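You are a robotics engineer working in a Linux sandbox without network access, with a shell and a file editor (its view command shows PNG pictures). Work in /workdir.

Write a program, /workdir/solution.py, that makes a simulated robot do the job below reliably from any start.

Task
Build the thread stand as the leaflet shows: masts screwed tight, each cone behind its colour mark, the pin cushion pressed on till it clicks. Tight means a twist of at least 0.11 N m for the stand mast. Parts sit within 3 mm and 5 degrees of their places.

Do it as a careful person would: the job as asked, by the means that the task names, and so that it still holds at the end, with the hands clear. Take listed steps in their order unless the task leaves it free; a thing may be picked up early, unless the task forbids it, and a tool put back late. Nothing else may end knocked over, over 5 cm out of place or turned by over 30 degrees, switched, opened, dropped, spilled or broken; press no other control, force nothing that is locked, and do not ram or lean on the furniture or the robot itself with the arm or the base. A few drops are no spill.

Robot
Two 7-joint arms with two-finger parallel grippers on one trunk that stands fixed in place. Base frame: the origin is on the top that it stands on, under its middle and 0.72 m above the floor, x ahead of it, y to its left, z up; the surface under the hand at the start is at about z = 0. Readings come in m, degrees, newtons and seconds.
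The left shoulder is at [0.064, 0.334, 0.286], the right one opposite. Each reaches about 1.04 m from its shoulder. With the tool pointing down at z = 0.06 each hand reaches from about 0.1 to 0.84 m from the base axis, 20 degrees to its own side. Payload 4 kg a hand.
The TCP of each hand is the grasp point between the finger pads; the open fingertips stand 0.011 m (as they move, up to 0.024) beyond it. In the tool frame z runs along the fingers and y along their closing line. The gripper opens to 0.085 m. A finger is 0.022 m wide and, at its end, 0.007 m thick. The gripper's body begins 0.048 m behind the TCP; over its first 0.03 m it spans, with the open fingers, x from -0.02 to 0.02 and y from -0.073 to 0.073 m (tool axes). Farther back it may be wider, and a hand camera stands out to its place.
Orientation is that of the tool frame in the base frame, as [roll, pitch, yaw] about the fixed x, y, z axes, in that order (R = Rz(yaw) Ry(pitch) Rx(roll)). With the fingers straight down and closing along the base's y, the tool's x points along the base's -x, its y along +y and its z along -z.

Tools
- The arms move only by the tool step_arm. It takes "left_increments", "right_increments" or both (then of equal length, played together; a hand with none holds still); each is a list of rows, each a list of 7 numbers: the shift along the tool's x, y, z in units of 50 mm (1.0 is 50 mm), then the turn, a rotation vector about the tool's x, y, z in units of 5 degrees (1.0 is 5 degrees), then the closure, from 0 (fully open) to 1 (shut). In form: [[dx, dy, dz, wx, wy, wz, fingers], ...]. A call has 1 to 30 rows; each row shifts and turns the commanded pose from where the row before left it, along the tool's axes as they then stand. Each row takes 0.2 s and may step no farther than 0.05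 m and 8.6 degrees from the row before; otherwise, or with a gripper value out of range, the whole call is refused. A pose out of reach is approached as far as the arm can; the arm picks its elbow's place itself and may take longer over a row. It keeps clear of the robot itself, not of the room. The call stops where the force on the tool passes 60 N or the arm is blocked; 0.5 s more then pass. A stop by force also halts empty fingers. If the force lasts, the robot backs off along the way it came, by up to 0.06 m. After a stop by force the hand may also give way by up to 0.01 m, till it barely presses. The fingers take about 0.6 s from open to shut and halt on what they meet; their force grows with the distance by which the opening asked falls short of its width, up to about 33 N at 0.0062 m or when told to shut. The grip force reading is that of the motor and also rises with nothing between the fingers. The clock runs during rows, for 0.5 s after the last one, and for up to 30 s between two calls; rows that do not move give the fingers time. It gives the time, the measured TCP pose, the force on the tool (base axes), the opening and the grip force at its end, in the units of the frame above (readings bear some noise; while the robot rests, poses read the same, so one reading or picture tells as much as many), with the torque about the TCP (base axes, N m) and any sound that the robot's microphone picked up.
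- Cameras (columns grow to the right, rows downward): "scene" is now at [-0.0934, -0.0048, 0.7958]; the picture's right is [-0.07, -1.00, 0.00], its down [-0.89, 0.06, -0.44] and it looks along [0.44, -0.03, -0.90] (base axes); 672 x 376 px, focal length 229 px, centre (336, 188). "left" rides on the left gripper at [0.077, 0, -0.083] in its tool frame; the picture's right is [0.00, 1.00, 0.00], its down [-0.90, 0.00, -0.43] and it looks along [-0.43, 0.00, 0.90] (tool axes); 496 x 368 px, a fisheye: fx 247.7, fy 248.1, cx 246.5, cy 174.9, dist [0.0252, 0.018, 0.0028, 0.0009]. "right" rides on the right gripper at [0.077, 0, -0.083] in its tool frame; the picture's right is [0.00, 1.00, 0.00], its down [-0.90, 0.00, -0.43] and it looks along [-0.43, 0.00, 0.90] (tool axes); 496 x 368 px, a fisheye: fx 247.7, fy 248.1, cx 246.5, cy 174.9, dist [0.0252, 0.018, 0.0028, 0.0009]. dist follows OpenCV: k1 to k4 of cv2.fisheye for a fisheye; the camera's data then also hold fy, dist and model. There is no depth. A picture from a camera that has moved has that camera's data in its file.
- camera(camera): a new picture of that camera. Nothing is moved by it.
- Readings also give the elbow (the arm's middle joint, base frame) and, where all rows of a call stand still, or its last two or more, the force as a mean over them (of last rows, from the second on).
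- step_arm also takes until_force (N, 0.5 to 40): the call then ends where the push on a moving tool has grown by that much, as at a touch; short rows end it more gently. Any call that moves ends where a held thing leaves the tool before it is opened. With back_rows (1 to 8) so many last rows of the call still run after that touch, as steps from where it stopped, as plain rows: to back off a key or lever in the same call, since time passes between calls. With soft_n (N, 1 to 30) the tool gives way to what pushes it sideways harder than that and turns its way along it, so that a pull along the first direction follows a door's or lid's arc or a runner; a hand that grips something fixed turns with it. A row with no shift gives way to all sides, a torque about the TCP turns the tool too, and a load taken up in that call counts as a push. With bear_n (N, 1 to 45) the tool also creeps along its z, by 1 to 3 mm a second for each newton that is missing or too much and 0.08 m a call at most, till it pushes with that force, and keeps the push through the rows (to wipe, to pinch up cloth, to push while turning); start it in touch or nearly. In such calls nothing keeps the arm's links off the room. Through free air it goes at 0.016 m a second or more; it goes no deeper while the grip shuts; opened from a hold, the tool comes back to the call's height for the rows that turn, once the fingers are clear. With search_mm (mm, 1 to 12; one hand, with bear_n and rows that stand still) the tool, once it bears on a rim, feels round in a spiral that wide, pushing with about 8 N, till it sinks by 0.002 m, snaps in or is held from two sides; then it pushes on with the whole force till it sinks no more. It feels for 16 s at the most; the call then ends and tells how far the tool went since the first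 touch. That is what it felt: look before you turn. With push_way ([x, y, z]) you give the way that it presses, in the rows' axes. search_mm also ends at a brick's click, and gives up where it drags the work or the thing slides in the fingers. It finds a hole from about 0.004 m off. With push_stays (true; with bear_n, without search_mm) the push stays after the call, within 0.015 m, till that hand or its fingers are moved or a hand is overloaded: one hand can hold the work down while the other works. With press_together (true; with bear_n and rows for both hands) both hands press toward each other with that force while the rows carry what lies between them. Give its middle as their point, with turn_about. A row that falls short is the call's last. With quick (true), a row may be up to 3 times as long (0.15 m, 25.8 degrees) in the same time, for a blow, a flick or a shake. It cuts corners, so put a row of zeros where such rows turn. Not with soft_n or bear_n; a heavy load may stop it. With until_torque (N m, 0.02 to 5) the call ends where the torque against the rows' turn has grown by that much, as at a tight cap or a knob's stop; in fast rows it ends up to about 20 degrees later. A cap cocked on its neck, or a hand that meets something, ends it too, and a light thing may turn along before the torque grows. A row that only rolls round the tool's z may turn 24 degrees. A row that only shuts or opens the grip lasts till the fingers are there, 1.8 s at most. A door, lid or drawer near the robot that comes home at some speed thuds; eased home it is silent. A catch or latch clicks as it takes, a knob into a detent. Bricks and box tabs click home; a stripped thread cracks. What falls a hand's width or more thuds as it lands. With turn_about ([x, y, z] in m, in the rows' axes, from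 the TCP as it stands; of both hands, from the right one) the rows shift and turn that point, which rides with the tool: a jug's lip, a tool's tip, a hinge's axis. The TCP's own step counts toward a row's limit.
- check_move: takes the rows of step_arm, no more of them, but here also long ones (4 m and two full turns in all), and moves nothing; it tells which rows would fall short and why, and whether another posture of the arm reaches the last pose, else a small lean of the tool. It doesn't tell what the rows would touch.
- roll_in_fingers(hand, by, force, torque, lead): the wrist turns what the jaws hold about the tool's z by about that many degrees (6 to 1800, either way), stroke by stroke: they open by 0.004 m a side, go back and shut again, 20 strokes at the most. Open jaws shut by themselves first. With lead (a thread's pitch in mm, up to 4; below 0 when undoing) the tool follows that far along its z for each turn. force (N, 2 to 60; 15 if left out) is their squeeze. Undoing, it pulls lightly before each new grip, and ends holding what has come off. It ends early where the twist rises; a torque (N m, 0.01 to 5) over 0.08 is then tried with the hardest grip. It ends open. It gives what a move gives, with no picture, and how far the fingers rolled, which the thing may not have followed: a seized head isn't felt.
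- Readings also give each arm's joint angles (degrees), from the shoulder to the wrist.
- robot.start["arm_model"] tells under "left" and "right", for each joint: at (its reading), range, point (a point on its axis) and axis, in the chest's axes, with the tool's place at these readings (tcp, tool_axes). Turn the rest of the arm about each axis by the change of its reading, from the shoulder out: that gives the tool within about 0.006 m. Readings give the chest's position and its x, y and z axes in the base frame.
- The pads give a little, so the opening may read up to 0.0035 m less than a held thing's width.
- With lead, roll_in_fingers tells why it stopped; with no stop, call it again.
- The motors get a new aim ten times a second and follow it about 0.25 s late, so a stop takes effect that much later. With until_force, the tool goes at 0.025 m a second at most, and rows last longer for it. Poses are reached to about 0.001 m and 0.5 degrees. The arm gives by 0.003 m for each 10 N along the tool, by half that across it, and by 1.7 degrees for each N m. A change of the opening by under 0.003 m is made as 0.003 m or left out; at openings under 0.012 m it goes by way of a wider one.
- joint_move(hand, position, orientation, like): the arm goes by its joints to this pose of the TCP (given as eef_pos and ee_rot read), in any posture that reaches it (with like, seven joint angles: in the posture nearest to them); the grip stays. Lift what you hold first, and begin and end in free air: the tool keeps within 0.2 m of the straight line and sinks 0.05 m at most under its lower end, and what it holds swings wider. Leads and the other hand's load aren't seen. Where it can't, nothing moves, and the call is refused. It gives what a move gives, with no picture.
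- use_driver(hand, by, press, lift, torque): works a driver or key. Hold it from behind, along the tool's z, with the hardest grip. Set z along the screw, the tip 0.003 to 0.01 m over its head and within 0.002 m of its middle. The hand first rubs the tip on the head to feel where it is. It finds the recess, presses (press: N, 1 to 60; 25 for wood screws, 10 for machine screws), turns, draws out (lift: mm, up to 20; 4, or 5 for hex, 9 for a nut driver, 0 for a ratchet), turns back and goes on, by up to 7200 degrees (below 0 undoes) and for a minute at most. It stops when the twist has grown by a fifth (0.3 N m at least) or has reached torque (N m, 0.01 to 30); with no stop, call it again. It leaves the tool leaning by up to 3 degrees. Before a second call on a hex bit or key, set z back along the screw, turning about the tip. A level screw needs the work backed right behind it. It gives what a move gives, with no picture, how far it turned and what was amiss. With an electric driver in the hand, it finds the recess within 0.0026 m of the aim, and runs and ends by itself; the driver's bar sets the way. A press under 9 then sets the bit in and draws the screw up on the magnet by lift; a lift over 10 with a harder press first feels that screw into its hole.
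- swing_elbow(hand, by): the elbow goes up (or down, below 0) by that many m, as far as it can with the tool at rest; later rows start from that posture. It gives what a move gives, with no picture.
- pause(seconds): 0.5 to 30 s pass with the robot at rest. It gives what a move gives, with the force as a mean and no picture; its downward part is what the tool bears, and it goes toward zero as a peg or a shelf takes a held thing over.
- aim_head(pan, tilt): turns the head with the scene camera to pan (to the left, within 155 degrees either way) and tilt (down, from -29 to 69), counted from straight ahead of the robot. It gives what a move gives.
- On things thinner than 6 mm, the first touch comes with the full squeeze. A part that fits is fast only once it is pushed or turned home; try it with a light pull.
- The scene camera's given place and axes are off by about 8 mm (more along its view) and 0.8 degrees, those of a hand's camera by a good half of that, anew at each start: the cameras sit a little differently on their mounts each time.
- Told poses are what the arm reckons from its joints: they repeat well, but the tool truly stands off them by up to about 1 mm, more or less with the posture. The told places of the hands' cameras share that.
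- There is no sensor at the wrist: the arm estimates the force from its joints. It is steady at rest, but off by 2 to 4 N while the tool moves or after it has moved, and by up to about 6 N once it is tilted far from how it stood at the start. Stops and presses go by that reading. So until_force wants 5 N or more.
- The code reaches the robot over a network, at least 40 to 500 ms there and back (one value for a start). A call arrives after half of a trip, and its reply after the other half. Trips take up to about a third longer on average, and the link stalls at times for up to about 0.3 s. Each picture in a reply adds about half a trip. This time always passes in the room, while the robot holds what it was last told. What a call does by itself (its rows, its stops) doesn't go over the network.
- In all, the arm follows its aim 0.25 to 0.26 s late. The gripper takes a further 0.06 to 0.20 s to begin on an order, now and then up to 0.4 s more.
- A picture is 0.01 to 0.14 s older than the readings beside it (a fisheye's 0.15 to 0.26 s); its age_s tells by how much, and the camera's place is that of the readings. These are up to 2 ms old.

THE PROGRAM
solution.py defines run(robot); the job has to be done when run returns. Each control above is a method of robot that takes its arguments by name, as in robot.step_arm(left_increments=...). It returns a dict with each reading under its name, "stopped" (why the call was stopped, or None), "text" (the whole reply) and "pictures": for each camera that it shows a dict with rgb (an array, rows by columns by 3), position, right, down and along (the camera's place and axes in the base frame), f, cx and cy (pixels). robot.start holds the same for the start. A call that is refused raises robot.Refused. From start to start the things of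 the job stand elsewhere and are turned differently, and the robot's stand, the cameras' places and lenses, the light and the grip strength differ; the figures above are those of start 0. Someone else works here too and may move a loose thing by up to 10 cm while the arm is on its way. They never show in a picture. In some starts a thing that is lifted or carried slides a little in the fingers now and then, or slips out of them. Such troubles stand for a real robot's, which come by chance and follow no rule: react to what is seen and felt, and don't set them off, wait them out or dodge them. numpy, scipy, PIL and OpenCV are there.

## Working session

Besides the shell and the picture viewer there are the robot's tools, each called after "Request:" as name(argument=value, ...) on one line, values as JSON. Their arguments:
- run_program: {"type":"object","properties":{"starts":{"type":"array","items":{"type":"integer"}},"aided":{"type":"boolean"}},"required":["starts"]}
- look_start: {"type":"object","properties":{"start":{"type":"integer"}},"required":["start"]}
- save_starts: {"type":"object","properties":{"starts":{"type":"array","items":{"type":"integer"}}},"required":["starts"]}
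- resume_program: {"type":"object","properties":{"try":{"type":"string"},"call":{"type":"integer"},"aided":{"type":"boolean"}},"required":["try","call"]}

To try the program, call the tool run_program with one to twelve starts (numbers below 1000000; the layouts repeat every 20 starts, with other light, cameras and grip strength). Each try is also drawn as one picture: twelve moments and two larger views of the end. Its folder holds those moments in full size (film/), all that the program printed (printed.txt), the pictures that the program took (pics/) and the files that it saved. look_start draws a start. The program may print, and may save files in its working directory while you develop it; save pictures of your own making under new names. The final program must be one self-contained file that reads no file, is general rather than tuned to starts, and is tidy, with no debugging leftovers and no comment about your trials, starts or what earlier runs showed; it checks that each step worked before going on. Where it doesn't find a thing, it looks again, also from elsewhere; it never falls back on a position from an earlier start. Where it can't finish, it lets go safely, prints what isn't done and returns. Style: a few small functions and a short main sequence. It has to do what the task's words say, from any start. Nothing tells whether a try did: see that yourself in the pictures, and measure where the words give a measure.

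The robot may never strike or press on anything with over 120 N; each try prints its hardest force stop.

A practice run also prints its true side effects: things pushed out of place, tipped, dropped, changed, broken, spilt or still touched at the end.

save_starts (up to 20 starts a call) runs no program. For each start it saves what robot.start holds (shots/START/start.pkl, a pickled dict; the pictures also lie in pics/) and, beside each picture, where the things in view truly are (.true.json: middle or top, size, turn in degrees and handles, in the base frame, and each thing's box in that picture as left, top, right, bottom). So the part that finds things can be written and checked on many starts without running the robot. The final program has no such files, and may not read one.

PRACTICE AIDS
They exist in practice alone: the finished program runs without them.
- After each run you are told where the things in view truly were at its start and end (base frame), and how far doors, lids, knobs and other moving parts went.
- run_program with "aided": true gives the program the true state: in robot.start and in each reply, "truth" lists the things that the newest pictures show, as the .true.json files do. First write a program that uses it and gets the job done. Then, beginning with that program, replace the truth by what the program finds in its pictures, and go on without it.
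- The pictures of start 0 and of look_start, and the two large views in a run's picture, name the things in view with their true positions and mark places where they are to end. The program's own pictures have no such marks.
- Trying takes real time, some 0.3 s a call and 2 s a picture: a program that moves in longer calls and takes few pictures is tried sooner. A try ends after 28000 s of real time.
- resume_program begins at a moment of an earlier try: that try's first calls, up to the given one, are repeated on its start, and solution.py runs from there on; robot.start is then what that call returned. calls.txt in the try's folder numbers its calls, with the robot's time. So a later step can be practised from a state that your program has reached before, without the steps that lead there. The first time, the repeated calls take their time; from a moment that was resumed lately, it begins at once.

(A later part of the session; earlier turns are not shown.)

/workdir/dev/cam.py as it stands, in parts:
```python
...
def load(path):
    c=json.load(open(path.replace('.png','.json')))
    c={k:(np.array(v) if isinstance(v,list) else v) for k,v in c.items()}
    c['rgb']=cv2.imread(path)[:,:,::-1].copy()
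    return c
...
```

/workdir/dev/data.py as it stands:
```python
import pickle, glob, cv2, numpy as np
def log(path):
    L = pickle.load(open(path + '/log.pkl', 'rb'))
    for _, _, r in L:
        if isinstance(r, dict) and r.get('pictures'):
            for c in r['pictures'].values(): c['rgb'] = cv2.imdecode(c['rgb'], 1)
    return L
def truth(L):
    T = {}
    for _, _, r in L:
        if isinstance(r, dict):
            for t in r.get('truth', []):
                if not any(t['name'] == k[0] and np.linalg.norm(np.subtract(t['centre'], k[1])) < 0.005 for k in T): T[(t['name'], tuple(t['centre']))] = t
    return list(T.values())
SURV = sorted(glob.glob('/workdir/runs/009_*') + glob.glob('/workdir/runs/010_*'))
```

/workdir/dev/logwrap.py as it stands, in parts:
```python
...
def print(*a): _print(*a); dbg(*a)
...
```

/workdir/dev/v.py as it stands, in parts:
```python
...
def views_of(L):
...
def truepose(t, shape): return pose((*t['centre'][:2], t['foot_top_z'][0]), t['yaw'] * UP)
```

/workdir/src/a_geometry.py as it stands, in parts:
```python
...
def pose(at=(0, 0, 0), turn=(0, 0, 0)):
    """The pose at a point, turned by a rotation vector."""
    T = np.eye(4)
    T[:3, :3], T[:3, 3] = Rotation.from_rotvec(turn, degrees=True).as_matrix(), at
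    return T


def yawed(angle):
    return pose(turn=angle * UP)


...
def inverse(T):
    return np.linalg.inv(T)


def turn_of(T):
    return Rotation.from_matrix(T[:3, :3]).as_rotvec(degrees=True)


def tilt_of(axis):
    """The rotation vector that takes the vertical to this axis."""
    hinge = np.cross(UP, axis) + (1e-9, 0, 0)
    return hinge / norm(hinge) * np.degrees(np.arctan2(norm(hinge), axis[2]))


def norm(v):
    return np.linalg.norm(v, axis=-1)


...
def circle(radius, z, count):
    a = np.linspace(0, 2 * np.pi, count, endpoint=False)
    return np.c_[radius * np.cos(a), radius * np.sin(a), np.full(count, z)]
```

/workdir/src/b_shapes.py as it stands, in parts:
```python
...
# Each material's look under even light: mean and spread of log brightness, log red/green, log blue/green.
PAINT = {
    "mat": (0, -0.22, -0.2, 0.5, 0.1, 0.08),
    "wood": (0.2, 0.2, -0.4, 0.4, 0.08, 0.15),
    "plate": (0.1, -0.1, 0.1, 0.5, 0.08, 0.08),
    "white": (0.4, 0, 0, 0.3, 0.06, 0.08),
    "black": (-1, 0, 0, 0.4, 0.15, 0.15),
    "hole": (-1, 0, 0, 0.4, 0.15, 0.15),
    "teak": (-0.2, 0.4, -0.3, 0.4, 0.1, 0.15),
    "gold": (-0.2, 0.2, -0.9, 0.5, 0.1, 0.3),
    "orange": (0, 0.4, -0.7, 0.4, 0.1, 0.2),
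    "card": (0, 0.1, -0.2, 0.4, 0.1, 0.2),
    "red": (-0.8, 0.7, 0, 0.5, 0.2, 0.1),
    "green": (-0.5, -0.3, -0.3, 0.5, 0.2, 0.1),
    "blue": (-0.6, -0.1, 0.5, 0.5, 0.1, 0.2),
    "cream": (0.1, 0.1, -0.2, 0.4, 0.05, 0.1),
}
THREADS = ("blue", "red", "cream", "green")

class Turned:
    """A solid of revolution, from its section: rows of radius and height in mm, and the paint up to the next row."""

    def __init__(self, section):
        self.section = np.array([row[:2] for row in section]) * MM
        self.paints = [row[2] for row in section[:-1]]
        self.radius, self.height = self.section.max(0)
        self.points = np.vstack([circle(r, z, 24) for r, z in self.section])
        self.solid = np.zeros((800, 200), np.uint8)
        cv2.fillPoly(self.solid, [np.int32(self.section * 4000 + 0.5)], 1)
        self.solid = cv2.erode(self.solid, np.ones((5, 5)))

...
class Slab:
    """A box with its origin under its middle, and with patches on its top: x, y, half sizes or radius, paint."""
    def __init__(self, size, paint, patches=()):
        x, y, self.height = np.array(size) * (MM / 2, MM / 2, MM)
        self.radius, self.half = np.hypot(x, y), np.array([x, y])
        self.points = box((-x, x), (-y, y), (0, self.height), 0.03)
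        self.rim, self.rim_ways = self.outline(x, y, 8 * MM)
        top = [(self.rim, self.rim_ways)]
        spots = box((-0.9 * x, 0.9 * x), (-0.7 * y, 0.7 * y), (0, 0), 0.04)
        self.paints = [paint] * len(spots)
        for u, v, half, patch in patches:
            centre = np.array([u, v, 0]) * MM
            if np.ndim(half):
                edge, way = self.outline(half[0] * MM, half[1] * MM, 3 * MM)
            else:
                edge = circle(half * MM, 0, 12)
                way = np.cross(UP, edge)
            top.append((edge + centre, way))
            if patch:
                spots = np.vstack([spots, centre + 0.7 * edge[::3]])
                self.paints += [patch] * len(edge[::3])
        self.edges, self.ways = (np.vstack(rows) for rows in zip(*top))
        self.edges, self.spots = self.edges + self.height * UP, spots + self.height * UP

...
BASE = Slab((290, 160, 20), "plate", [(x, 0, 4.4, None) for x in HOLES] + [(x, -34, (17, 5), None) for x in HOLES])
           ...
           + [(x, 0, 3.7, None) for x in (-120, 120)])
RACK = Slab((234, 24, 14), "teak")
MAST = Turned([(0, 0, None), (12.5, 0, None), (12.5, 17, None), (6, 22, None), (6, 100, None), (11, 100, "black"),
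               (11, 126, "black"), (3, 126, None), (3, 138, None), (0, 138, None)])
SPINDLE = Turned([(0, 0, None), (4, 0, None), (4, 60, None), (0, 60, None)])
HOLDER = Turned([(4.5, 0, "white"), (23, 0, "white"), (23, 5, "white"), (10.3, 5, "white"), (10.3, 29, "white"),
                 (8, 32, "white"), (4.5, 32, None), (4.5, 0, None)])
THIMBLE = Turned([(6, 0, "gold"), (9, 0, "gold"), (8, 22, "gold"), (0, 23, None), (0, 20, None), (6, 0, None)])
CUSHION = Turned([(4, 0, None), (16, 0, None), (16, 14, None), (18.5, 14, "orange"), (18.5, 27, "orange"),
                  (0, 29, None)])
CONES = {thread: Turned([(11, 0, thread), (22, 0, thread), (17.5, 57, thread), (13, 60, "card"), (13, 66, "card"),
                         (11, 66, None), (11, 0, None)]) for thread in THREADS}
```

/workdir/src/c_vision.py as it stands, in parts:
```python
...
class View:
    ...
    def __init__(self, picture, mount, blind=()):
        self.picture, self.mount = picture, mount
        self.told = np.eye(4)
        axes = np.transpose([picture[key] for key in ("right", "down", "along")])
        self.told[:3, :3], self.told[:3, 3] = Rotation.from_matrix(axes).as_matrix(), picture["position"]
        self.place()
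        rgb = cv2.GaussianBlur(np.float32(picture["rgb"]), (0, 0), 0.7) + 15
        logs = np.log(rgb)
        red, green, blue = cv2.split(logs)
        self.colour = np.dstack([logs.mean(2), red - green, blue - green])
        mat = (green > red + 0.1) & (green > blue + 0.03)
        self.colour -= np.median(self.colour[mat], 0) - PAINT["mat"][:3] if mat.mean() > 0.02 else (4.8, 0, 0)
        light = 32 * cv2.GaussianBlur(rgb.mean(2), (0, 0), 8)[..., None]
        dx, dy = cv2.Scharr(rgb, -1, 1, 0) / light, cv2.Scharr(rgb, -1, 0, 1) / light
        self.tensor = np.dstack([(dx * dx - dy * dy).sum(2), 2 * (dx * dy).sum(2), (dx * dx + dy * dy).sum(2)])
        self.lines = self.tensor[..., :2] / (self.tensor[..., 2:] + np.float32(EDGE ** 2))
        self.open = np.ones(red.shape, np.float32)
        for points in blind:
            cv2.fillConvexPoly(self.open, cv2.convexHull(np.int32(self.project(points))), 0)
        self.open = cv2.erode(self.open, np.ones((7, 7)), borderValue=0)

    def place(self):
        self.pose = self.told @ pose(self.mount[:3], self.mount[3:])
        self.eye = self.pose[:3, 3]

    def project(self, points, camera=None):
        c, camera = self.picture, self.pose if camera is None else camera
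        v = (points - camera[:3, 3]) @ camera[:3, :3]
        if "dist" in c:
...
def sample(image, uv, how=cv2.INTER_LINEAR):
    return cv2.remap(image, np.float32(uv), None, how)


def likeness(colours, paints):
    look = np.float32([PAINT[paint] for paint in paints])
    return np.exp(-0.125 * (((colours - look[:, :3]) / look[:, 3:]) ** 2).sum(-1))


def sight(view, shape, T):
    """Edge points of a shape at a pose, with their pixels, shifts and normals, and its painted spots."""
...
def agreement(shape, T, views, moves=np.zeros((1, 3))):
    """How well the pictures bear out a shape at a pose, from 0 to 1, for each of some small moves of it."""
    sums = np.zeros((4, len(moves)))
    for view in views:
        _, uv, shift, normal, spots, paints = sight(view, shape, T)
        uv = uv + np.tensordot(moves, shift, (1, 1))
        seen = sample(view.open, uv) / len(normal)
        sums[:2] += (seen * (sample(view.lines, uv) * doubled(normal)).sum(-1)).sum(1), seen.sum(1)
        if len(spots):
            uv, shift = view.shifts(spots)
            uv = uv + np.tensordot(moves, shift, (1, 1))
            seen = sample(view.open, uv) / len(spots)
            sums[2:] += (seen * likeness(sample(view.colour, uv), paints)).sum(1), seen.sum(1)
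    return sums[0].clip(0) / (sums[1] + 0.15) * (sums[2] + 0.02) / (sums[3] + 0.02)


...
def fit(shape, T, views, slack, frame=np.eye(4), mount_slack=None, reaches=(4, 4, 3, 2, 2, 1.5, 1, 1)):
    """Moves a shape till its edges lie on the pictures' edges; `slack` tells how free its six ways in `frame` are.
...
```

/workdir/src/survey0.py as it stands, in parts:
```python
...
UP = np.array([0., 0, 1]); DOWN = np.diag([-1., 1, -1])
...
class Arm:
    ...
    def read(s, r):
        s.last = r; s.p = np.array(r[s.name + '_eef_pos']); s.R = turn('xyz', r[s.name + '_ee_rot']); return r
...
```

View /tmp/s.png

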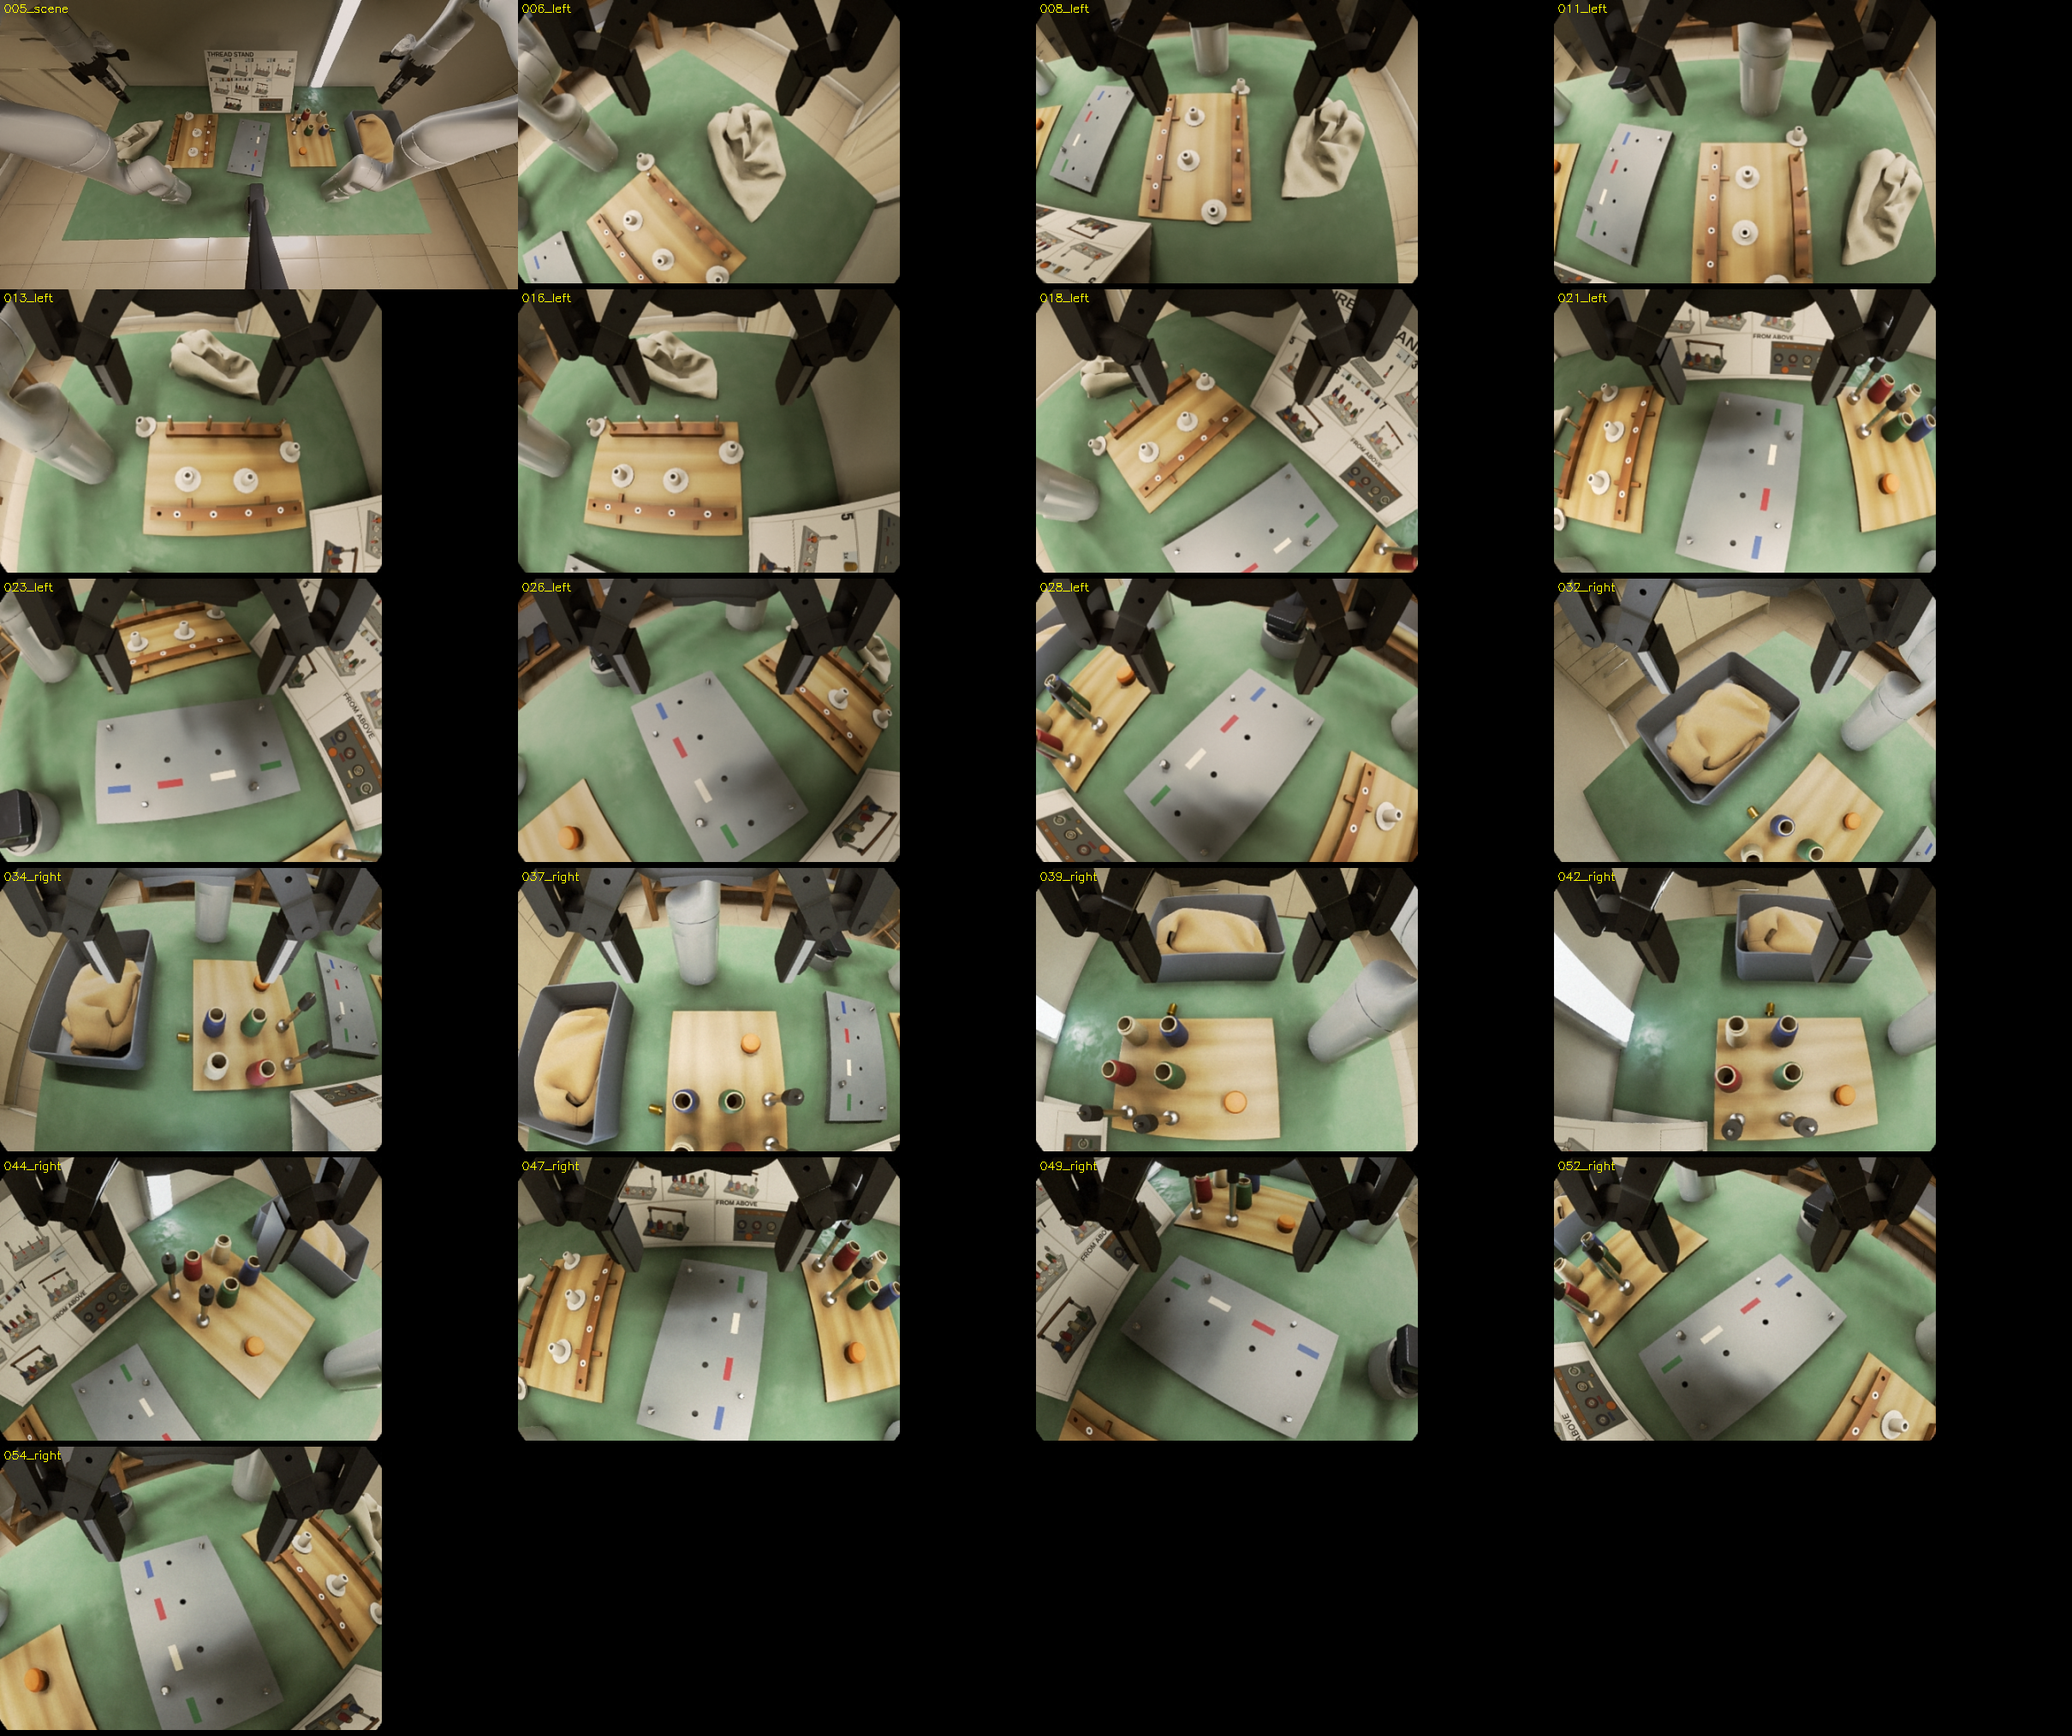

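```bash
cd /workdir; python3 - <<'E'
import re
s=open('src/b_shapes.py').read()
a=s.index('PAINT = {'); b=s.index('THREADS =')
s=s[:a]+'''PAINT = {
    "mat": (0, -0.22, -0.2, 0.5, 0.08, 0.06),
    "wood": (0.4, 0.1, -0.27, 0.25, 0.06, 0.1),
    "plate": (0.25, -0.06, 0, 0.4, 0.05, 0.05),
    "steel": (0.1, 0.02, -0.08, 0.6, 0.07, 0.08),
    "white": (0.58, 0, -0.05, 0.25, 0.04, 0.05),
    "black": (-0.6, 0.02, -0.12, 0.35, 0.08, 0.08),
    "teak": (0.15, 0.24, -0.26, 0.3, 0.08, 0.13),
    "gold": (-0.15, 0.19, -0.63, 0.35, 0.11, 0.25),
    "orange": (0.2, 0.32, -0.68, 0.2, 0.1, 0.13),
    "card": (0.24, 0.04, -0.19, 0.25, 0.06, 0.08),
    "red": (-0.4, 0.6, -0.1, 0.35, 0.2, 0.12),
    "green": (-0.3, -0.25, -0.3, 0.35, 0.12, 0.1),
    "blue": (-0.4, -0.08, 0.25, 0.35, 0.1, 0.18),
    "cream": (0.35, 0.03, -0.16, 0.3, 0.05, 0.08),
}
'''+s[b:]
a=s.index('THIMBLE =')
s=s[:a]+'''THIMBLE = Turned([(6, 0, "gold"), (9, 0, "gold"), (9, 17, "gold"), (6, 22, "gold"), (0, 23, None), (0, 20, None),
                  (6, 0, None)])
CUSHION = Turned([(4, 0, None), (16, 0, None), (16, 14, None), (18.5, 14, "orange"), (18.5, 23, "orange"),
                  (14, 27, "orange"), (0, 29, None)])
CONES = {thread: Turned([(11, 0, thread), (22, 0, thread), (17.5, 57, thread), (13, 60, "card"), (13, 66, "card"),
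                         (11, 66, None), (11, 0, None)]) for thread in THREADS}
'''
open('src/b_shapes.py','w').write(s)
E
cat > dev/t4.py <<'E'
from v import *
import collections
M=pickle.load(open('/tmp/mounts.pkl','rb'))
C=collections.defaultdict(list); ims=[]
for d in SURV:
    L = log(d); T = truth(L); V = [v for v in views_of(L) if v.name=='right']
    for v in V: v.mount[:]=M[d,v.name]; v.place()
    rows=[]
    for t in T:
        if t['name']!='twist cone': continue
        s=CONES['red']; P=truepose(t,s); vs=V[:6]
        Q=fit(s,P,vs,(0.003,0.003,0.002,0,0,0)); c=[];hs=[]
        for v in vs:
            _,_,_,_,spots,paints=sight(v,s,Q); P=spots[paints=='red']; uv=v.project(P)[None]; ok=sample(v.open,uv)[0]>0.9
            c.append(sample(v.colour,uv)[0][ok]); hs.append(P[ok,2]-Q[2,3])
        c=np.vstack(c); hs=np.concatenate(hs); rows.append((np.median(c[hs>0.04],0),c,hs))
    m=np.array([r[0] for r in rows])
    best=max(itertools.permutations(range(len(m))),key=lambda p: m[p[0],2]+m[p[1],1]+m[p[2],0]-m[p[3],1])
    for n,i in zip(THREADS,best):
        C[n].append(rows[i][1]); C[n+'_top'].append(rows[i][1][rows[i][2]>0.04])
    print(d[-2:], *[m[i] for i in best])
for p,c in C.items():
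    c=np.vstack(c); q=np.percentile(c,[16,50,84],axis=0); print('%-12s'%p,len(c),q[1],(q[2]-q[0])/2)
print([t for t in T if t['name'] not in ('twist cone','spindle','cone holder')])
E
cd dev; ls /tmp/mounts.pkl || python3 t1.py > /dev/null; python3 t4.py
```

```text
/tmp/mounts.pkl
t0 [-0.13 -0.06  0.19] [-0.29  0.55 -0.17] [ 0.45  0.   -0.14] [-0.21 -0.12 -0.3 ]
t4 [-0.1  -0.03  0.15] [-0.16  0.38 -0.19] [ 0.51  0.03 -0.18] [-0.12 -0.08 -0.29]
21 [-0.23 -0.05  0.13] [-0.24  0.52 -0.18] [ 0.48  0.03 -0.17] [-0.27 -0.08 -0.31]
22 [-0.23 -0.02  0.15] [-0.29  0.62 -0.13] [ 0.38  0.05 -0.16] [-0.34 -0.12 -0.34]
23 [-0.22 -0.06  0.17] [-0.25  0.52 -0.14] [ 0.49  0.03 -0.17] [-0.31 -0.15 -0.33]
25 [-0.2  -0.04  0.15] [-0.27  0.5  -0.15] [ 0.44  0.02 -0.16] [-0.27 -0.14 -0.33]
26 [-0.23  0.01  0.11] [-0.3   0.54 -0.17] [ 0.31  0.02 -0.16] [-0.33 -0.06 -0.33]
27 [-0.12 -0.03  0.16] [-0.25  0.56 -0.13] [ 0.45  0.04 -0.14] [-0.22 -0.1  -0.3 ]
29 [-0.19 -0.02  0.16] [-0.25  0.55 -0.14] [ 0.39  0.03 -0.15] [-0.36 -0.12 -0.34]
30 [-0.18 -0.04  0.23] [-0.3   0.58 -0.12] [ 0.39  0.01 -0.11] [-0.22 -0.19 -0.32]
32 [-0.24 -0.03  0.15] [-0.25  0.56 -0.15] [ 0.39  0.03 -0.16] [-0.3  -0.13 -0.33]
33 [-0.26 -0.02  0.16] [-0.31  0.57 -0.14] [ 0.4   0.03 -0.14] [-0.3  -0.14 -0.33]
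35 [-0.17 -0.02  0.27] [-0.39  0.63 -0.13] [ 0.37  0.02 -0.12] [-0.27 -0.15 -0.3 ]
36 [-0.18 -0.03  0.14] [-0.24  0.52 -0.17] [ 0.48  0.03 -0.2 ] [-0.14 -0.14 -0.33]
blue         1520 [-0.44  0.01  0.1 ] [0.49 0.08 0.19]
blue_top     973 [-0.19 -0.03  0.16] [0.4  0.08 0.21]
red          1334 [-0.48  0.57 -0.17] [0.49 0.25 0.08]
red_top      870 [-0.26  0.54 -0.15] [0.42 0.28 0.08]
cream        1479 [ 0.28  0.05 -0.2 ] [0.39 0.07 0.1 ]
cream_top    914 [ 0.43  0.03 -0.16] [0.18 0.04 0.05]
green        1551 [-0.47 -0.1  -0.35] [0.48 0.14 0.09]
green_top    1037 [-0.26 -0.12 -0.33] [0.43 0.15 0.08]
[{'name': 'thread stand base', 'centre': [0.19, 0.029, 0.018], 'size': [0.29, 0.16, 0.036], 'yaw': -87.0, 'tilt': 0, 'foot_top_z': [0.0, 0.036]}, {'name': 'thread guide bar', 'centre': [0.275, 0.237, 0.019], 'size': [0.27, 0.022, 0.006], 'yaw': 0.0, 'tilt': 0, 'foot_top_z': [0.016, 0.022]}, {'name': 'thimble', 'centre': [0.158, -0.357, 0.02], 'size': [0.018, 0.018, 0.023], 'yaw': 71.0, 'tilt': 0, 'foot_top_z': [0.008, 0.031]}, {'name': 'stand mast', 'centre': [0.379, -0.188, 0.077], 'size': [0.025, 0.025, 0.138], 'yaw': 90.0, 'tilt': 0, 'foot_top_z': [0.008, 0.146]}, {'name': 'stand mast', 'centre': [0.299, -0.188, 0.077], 'size': [0.025, 0.025, 0.138], 'yaw': 90.0, 'tilt': 0, 'foot_top_z': [0.008, 0.146]}, {'name': 'pin cushion', 'centre': [0.217, -0.218, 0.023], 'size': [0.038, 0.038, 0.029], 'yaw': -107.0, 'tilt': 0, 'foot_top_z': [0.008, 0.037]}]
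```

```bash
cd /workdir; python3 - <<'E'
s=open('src/b_shapes.py').read()
s=s.replace('''    "red": (-0.4, 0.6, -0.1, 0.35, 0.2, 0.12),
    "green": (-0.3, -0.25, -0.3, 0.35, 0.12, 0.1),
    "blue": (-0.4, -0.08, 0.25, 0.35, 0.1, 0.18),
    "cream": (0.35, 0.03, -0.16, 0.3, 0.05, 0.08),''','''    "blue": (-0.3, -0.02, 0.2, 0.45, 0.08, 0.14),
    "red": (-0.35, 0.57, -0.15, 0.45, 0.2, 0.09),
    "cream": (0.38, 0.03, -0.17, 0.28, 0.05, 0.07),
    "green": (-0.35, -0.14, -0.34, 0.45, 0.11, 0.08),''')
s=s.replace('''    def __init__(self, section):
        self.section = np.array([row[:2] for row in section]) * MM
        self.paints = [row[2] for row in section[:-1]]
        self.radius, self.height = self.section.max(0)
        self.points = np.vstack([circle(r, z, 24) for r, z in self.section])
''','''    def __init__(self, section, paint, heart, tilts=(90,)):
        self.section = np.array([row[:2] for row in section]) * MM
        self.paints = [row[2] for row in section[:-1]]
        self.paint, self.heart = paint, heart * MM * UP
        self.radius, self.height = self.section.max(0)
        rings = [circle(r, z, 24) for r, z in self.section]
        self.points, self.pieces = np.vstack(rings), [np.vstack(pair) for pair in zip(rings, rings[1:])]
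        self.rests = [[np.eye(4)]] + [[yawed(way) @ pose(turn=(0, tilt, 0)) for way in range(0, 360, step)]
                                      for tilt in tilts for step in [45 if tilt < 45 else 360 if tilt > 170 else
                                                                     int(0.6 / (self.height + 0.02))]]
''')
s=s.replace('''        self.points = box((-x, x), (-y, y), (0, self.height), 0.03)
''','''        self.points = box((-x, x), (-y, y), (0, self.height), 0.03)
        self.pieces, self.paint, self.heart = [self.points], paint, self.height * UP
        ways = sorted(np.arange(-90, 90, 2), key=abs)
        self.rests = [[yawed(way) for way in some] for some in (ways[:7], ways[7:])]
''')
a=s.index('RACK =')
s=s[:a]+'''RACK = Slab((234, 24, 14), "teak")
TRAY = Slab((300, 220, 8), "wood")
MAST = Turned([(0, 0, None), (12.5, 0, None), (12.5, 17, None), (6, 22, None), (6, 100, None), (11, 100, "black"),
               (11, 126, "black"), (3, 126, None), (3, 138, None), (0, 138, None)], "black", 115)
SPINDLE = Turned([(0, 0, None), (4, 0, None), (4, 60, None), (0, 60, None)], "steel", 40)
HOLDER = Turned([(4.5, 0, "white"), (23, 0, "white"), (23, 5, "white"), (10.3, 5, "white"), (10.3, 29, "white"),
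                 (8, 32, "white"), (4.5, 32, None), (4.5, 0, None)], "white", 10, (17, 115))
THIMBLE = Turned([(6, 0, "gold"), (9, 0, "gold"), (9, 17, "gold"), (6, 22, "gold"), (0, 23, None), (0, 20, None),
                  (6, 0, None)], "gold", 12)
CUSHION = Turned([(4, 0, None), (16, 0, None), (16, 14, None), (18.5, 14, "orange"), (18.5, 23, "orange"),
                  (14, 27, "orange"), (0, 29, None)], "orange", 22, (17, 90))
CONES = {thread: Turned([(11, 0, thread), (22, 0, thread), (17.5, 57, thread), (13, 60, "card"), (13, 66, "card"),
                         (11, 66, None), (11, 0, None)], thread, 35, (17, 94)) for thread in THREADS}
'''
open('src/b_shapes.py','w').write(s)
s=open('src/c_vision.py').read()
s+='''

# ---------------------------------------------------------------- finding things on the table

CELL = 2.5 * MM
CELLS = np.stack(np.meshgrid(np.arange(-0.05, 0.75, CELL), np.arange(-0.8, 0.8, CELL), 0, indexing="ij"), -1)[:, :, 0]


def cells_of(points):
    index = np.int32((points[..., :2] - CELLS[0, 0, :2]) / CELL + 0.5).clip(0, np.subtract(CELLS.shape[:2], 1))
    return index[..., 0], index[..., 1]


def relief(things):
    """The height of some shapes at their poses over each cell of the table."""
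    heights = np.zeros(CELLS.shape[:2], np.float32)
    for piece in sorted((apply(T, piece) for shape, T in things for piece in shape.pieces), key=lambda p: p[:, 2].max()):
        cv2.fillConvexPoly(heights, cv2.convexHull(np.column_stack(cells_of(piece)[::-1])), piece[:, 2].max())
    return heights


def disc(radius):
    return cv2.getStructuringElement(cv2.MORPH_ELLIPSE, (2 * round(radius / CELL) + 1,) * 2)


def shown(views, paint, points):
    """For each view, how much these points look like a paint, and whether it sees them."""
    pixels = [view.project(points) for view in views]
    seen = np.array([sample(view.open, uv) for view, uv in zip(views, pixels)])
    return seen * [likeness(sample(view.colour, uv), [paint]) for view, uv in zip(views, pixels)], seen


def search(shape, rests, views, floor, zone):
    """The best poses of a shape that rests in one of some ways on the floor map, within a zone; the best first."""
    found = []
    rests = [pose(-apply(rest, shape.heart) * (1, 1, 0) - apply(rest, shape.points)[:, 2].min() * UP) @ rest for rest in rests]
    places = CELLS + floor[..., None] * UP
    votes, seen = shown(views, shape.paint, places + apply(rests[0], shape.heart))
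    votes = zone * cv2.GaussianBlur(np.float32(votes.sum(0) / (seen.sum(0) + 0.5)), (0, 0), 2)
    places = places[votes > max(0.6 * votes.max(), 0.05)]
    tiles = np.unique(places[:, :2] // 0.05, axis=0, return_inverse=True)[1].ravel()
    for rest, tile in itertools.product(rests, set(tiles)):
        some = places[tiles == tile]
        scores = agreement(shape, pose(some.mean(0)) @ rest, views, some - some.mean(0))
        found.append((scores.max(), pose(some[scores.argmax()]) @ rest))
    return sorted(found, key=lambda entry: -entry[0])
'''
open('src/c_vision.py','w').write(s)
E
cat > dev/t5.py <<'E'
from v import *
M=pickle.load(open('/tmp/mounts.pkl','rb'))
for d in SURV:
    L = log(d); T = truth(L); V = views_of(L)
    b = truepose([t for t in T if t['name'] == 'thread stand base'][0], BASE)
    t=time.time()
    zone=(CELLS[...,0]>0.1)&(CELLS[...,0]<0.5)&(abs(CELLS[...,1])<0.35)
    f=search(BASE,sum(BASE.rests,[]),[V[0]],np.zeros(zone.shape),zone)
    far=[s for s,P in f if norm(P[:2,3]-f[0][1][:2,3])>0.02][:1]
    print(d[-2:], round(f[0][0],2), far, (f[0][1]-b)[:2,3]*1e3, turn_of(inverse(b)@f[0][1])[2].round(1), round(time.time()-t,1))
E
cd dev; python3 t5.py
```

```text
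t0 0.41 [np.float64(0.19966478186059927)] [ 2.5 12. ] -179.0 10.4
t4 0.57 [np.float64(0.2592216642852347)] [ 4.5 10. ] 1.0 12.3
21 0.56 [np.float64(0.2786717652861546)] [-17.5   5. ] -1.0 10.1
22 0.64 [np.float64(0.3022802650044151)] [5. 3.] 1.0 7.2
23 0.39 [np.float64(0.17533457993869966)] [ 4.5 -0.5] 180.0 10.1
25 0.36 [np.float64(0.18489049742542185)] [ 8.5 -1.5] -179.0 8.6
26 0.61 [np.float64(0.2769228177897238)] [5. 4.] 1.0 9.6
27 0.39 [np.float64(0.17132212012382575)] [ 0. -9.] -179.0 10.1
29 0.39 [np.float64(0.16664024712998518)] [-2. 13.] -180.0 8.2
30 0.63 [np.float64(0.30374258865595166)] [ 3. 16.] 1.0 9.2
32 0.41 [np.float64(0.20359536220816327)] [-2.5 -2.5] 180.0 8.4
33 0.4 [np.float64(0.16723559713043507)] [-0.5  8.5] 180.0 10.1
35 0.67 [np.float64(0.30444164995483775)] [10.5  3.5] -1.0 9.6
36 0.6 [np.float64(0.2876863234069859)] [ 5.  18.5] 1.0 10.2
```

```bash
cd /workdir; cat >> src/c_vision.py <<'E'


def refine(shape, T, views):
    """The exact pose of a shape that rests about there."""
    if isinstance(shape, Slab):
        return fit(shape, T, views, (0.005, 0.005, 0.0003, 0, 0, 2))
    fitted = fit(shape, T, views, (0.005, 0.005, 0.002, 5, 5, 5))
    if norm(tilt_of(fitted[:3, 2])) > 7:
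        return fitted
    return fit(shape, pose((*apply(fitted, shape.heart)[:2], fitted[2, 3])), views, (0.003, 0.003, 0.0005, 0, 0, 0))


def find(shape, views, floor, zone, enough=0.3):
    """The score and the pose of a shape in a zone; the rarer ways to rest are tried where the common ones fit badly."""
    best = 0, None
    for rests in shape.rests:
        for _, T in search(shape, rests, views, floor, zone)[:4]:
            T = refine(shape, T, views)
            best = max(best, (agreement(shape, T, views)[0], T), key=lambda entry: entry[0])
        if best[0] > enough:
            break
    return best


def calibrate(views, guess):
    """Fits a hand camera's mount together with the base that its views show; gives the base's pose."""
    tries, mount = [], views[0].mount
    for shift, turn in itertools.product(circle(0.01, 0, 3), (0, 180)):
        mount[:] = 0
        T = fit(BASE, pose(shift) @ guess @ yawed(turn), views, (0.03, 0.03, 0, 0, 0, 3),
                mount_slack=(0.005, 0.005, 0.01, 0.5, 0.5, 0.5), reaches=np.geomspace(16, 1, 25))
        tries.append((agreement(BASE, T, views)[0], T, mount.copy()))
    score, T, mount[:] = max(tries, key=lambda entry: entry[0])
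    return score, T


def clutter(views, floor):
    """Heights to allow for wherever the pictures show neither the bare mat nor the floor's trays."""
    bare = (shown(views, "mat", CELLS)[0].max(0) > 0.6) | (floor > 0)
    taken = cv2.morphologyEx(np.uint8(~bare), cv2.MORPH_OPEN, disc(0.04))
    return np.float32(taken * (2.3 * CELL * ndimage.distance_transform_edt(taken)).clip(0.11, 0.29))
E
python3 - <<'E'
s=open('/workdir/src/c_vision.py').read()
s=s.replace('''        self.told[:3, :3], self.told[:3, 3] = Rotation.from_matrix(axes).as_matrix(), picture["position"]
        self.place()
''','''        self.told[:3, :3], self.told[:3, 3] = Rotation.from_matrix(axes).as_matrix(), picture["position"]
''')
s=s.replace('''    def place(self):
        self.pose = self.told @ pose(self.mount[:3], self.mount[3:])
        self.eye = self.pose[:3, 3]

    def project(self, points, camera=None):
        c, camera = self.picture, self.pose if camera is None else camera
''','''    @property
    def pose(self):
        return self.told @ pose(self.mount[:3], self.mount[3:])

    @property
    def eye(self):
        return self.pose[:3, 3]

    def project(self, points):
        c, camera = self.picture, self.pose
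''')
s=s.replace('''            for view in views:
                view.place()
''','')
open('/workdir/src/c_vision.py','w').write(s)
E
cat > dev/t6.py <<'E'
from v import *
SH={'spindle':SPINDLE,'cone holder':HOLDER,'twist cone':CONES['red'],'thimble':THIMBLE,'stand mast':MAST,'pin cushion':CUSHION,'thread guide bar':BAR,'thread stand base':BASE}
try: S=pickle.load(open('/tmp/surv.pkl','rb'))
except: S={}
ims=[]
for d in SURV:
    L = log(d); T = truth(L); V = views_of(L); t=time.time()
    b = truepose([t for t in T if t['name'] == 'thread stand base'][0], BASE)
    zone=(CELLS[...,0]>0.1)&(CELLS[...,0]<0.5)&(abs(CELLS[...,1])<0.35); flat=np.zeros(zone.shape)
    g=search(BASE,sum(BASE.rests,[])[::2],[V[0]],flat,zone)[0][1]
    out=[];trays=[];mounts={}
    for h,s in (('left',1),('right',-1)):
        vs=[v for v in V if v.name==h]
        sc,B=calibrate(vs[-4:],g); mounts[h]=vs[0].mount.copy()
        st,P=find(TRAY,vs[:6],flat,s*CELLS[...,1]>0.05,0.1); trays.append((TRAY,P))
        out+=[round(sc,2),(B-b)[:2,3]*1e3,turn_of(inverse(b)@B)[2].round(1),'tray',round(st,2),P[:3,3]*1e3,turn_of(P)[2].round(1)]
    floor=relief(trays+[(BASE,B)]); c=clutter(V,floor)
    print(d[-2:],*out,round(time.time()-t),flush=True)
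    S[d]=dict(mounts=mounts,floor=floor,clutter=c,base=B,trays=[P for _,P in trays])
    ims.append(cv2.applyColorMap(np.uint8(np.sqrt((floor+c)/0.3)*255)[::-1,::-1],cv2.COLORMAP_TURBO))
pickle.dump(S,open('/tmp/surv.pkl','wb')); tile(ims,3)
E
cd dev; python3 t6.py
```

```text
t0 0.79 [-0.59  0.08] -0.7 tray 0.52 [322.49 160.2   -0.38] -0.5 0.82 [ 0.42 -0.46] 0.2 tray 0.5 [ 325.61 -420.16   -0.03] 0.2 21
t4 0.78 [-0.19  0.3 ] -0.3 tray 0.5 [274.51 259.9   -0.5 ] -0.2 0.69 [-0.43 -1.04] -0.6 tray 0.58 [ 274.71 -320.88   -0.33] -0.4 17
21 0.75 [0.61 0.26] -0.1 tray 0.5 [324.71 209.74  -0.1 ] 0.1 0.72 [ 1.58 -0.66] -0.3 tray 0.56 [ 310.11 -359.67   -0.19] -2.5 19
22 0.77 [-0.47 -0.19] 0.5 tray 0.51 [356.87 304.13  -0.19] -0.3 0.8 [-0.61 -1.47] 0.4 tray 0.52 [ 367.88 -262.     -0.14] -3.6 16
23 0.72 [-0.29  0.03] -0.1 tray 0.52 [323.1 208.9  -0.4] -0.4 0.71 [0.87 0.44] 0.5 tray 0.57 [ 319.21 -358.05   -0.82] -0.2 21
25 0.74 [-0.91  1.09] 0.2 tray 0.51 [373.94 209.63  -0.1 ] -0.0 0.74 [-0.43  0.24] 0.3 tray 0.52 [ 375.12 -369.15   -0.42] 0.0 18
26 0.77 [-1.16  0.21] 0.7 tray 0.39 [323.3  259.64  -0.21] 0.2 0.78 [-2.19  0.79] 1.3 tray 0.48 [ 323.35 -318.56    0.07] 0.7 15
27 0.79 [ 0.79 -0.21] 0.5 tray 0.47 [325.79 261.06  -0.66] 0.3 0.77 [0.69 0.47] 0.1 tray 0.58 [ 326.59 -319.45   -0.47] -0.1 19
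29 0.78 [-1.77  0.2 ] -0.2 tray 0.45 [373.68 260.06  -0.43] 0.1 0.72 [-0.34  0.16] -0.3 tray 0.52 [ 374.85 -319.82   -0.3 ] -0.0 19
30 0.8 [-0.45  0.65] 0.5 tray 0.45 [324.38 309.78  -0.43] 0.1 0.79 [-0.26  0.93] 0.5 tray 0.52 [ 325.15 -268.94   -0.17] 0.2 15
32 0.78 [-0.06 -0.26] -0.1 tray 0.48 [374.95 309.6   -0.29] 0.2 0.77 [0.12 1.27] -0.3 tray 0.54 [ 376.42 -269.35   -0.71] -0.1 17
33 0.74 [0.32 0.15] 0.1 tray 0.43 [315.85 262.63  -0.31] -2.4 0.73 [-0.25 -0.34] -0.2 tray 0.54 [ 325.08 -319.34   -0.32] 0.1 15
35 0.14 [29.66  7.05] 168.9 tray 0.19 [320.72 257.67  -0.09] -0.2 0.15 [35.91 14.4 ] 169.5 tray 0.27 [ 326.37 -321.97   -0.19] 0.4 18
36 0.75 [-0.26  2.52] -0.5 tray 0.52 [272.7  311.6   -0.31] -0.4 0.72 [0.85 1.24] -0.0 tray 0.61 [ 270.29 -261.08   -0.34] 0.1 14
```

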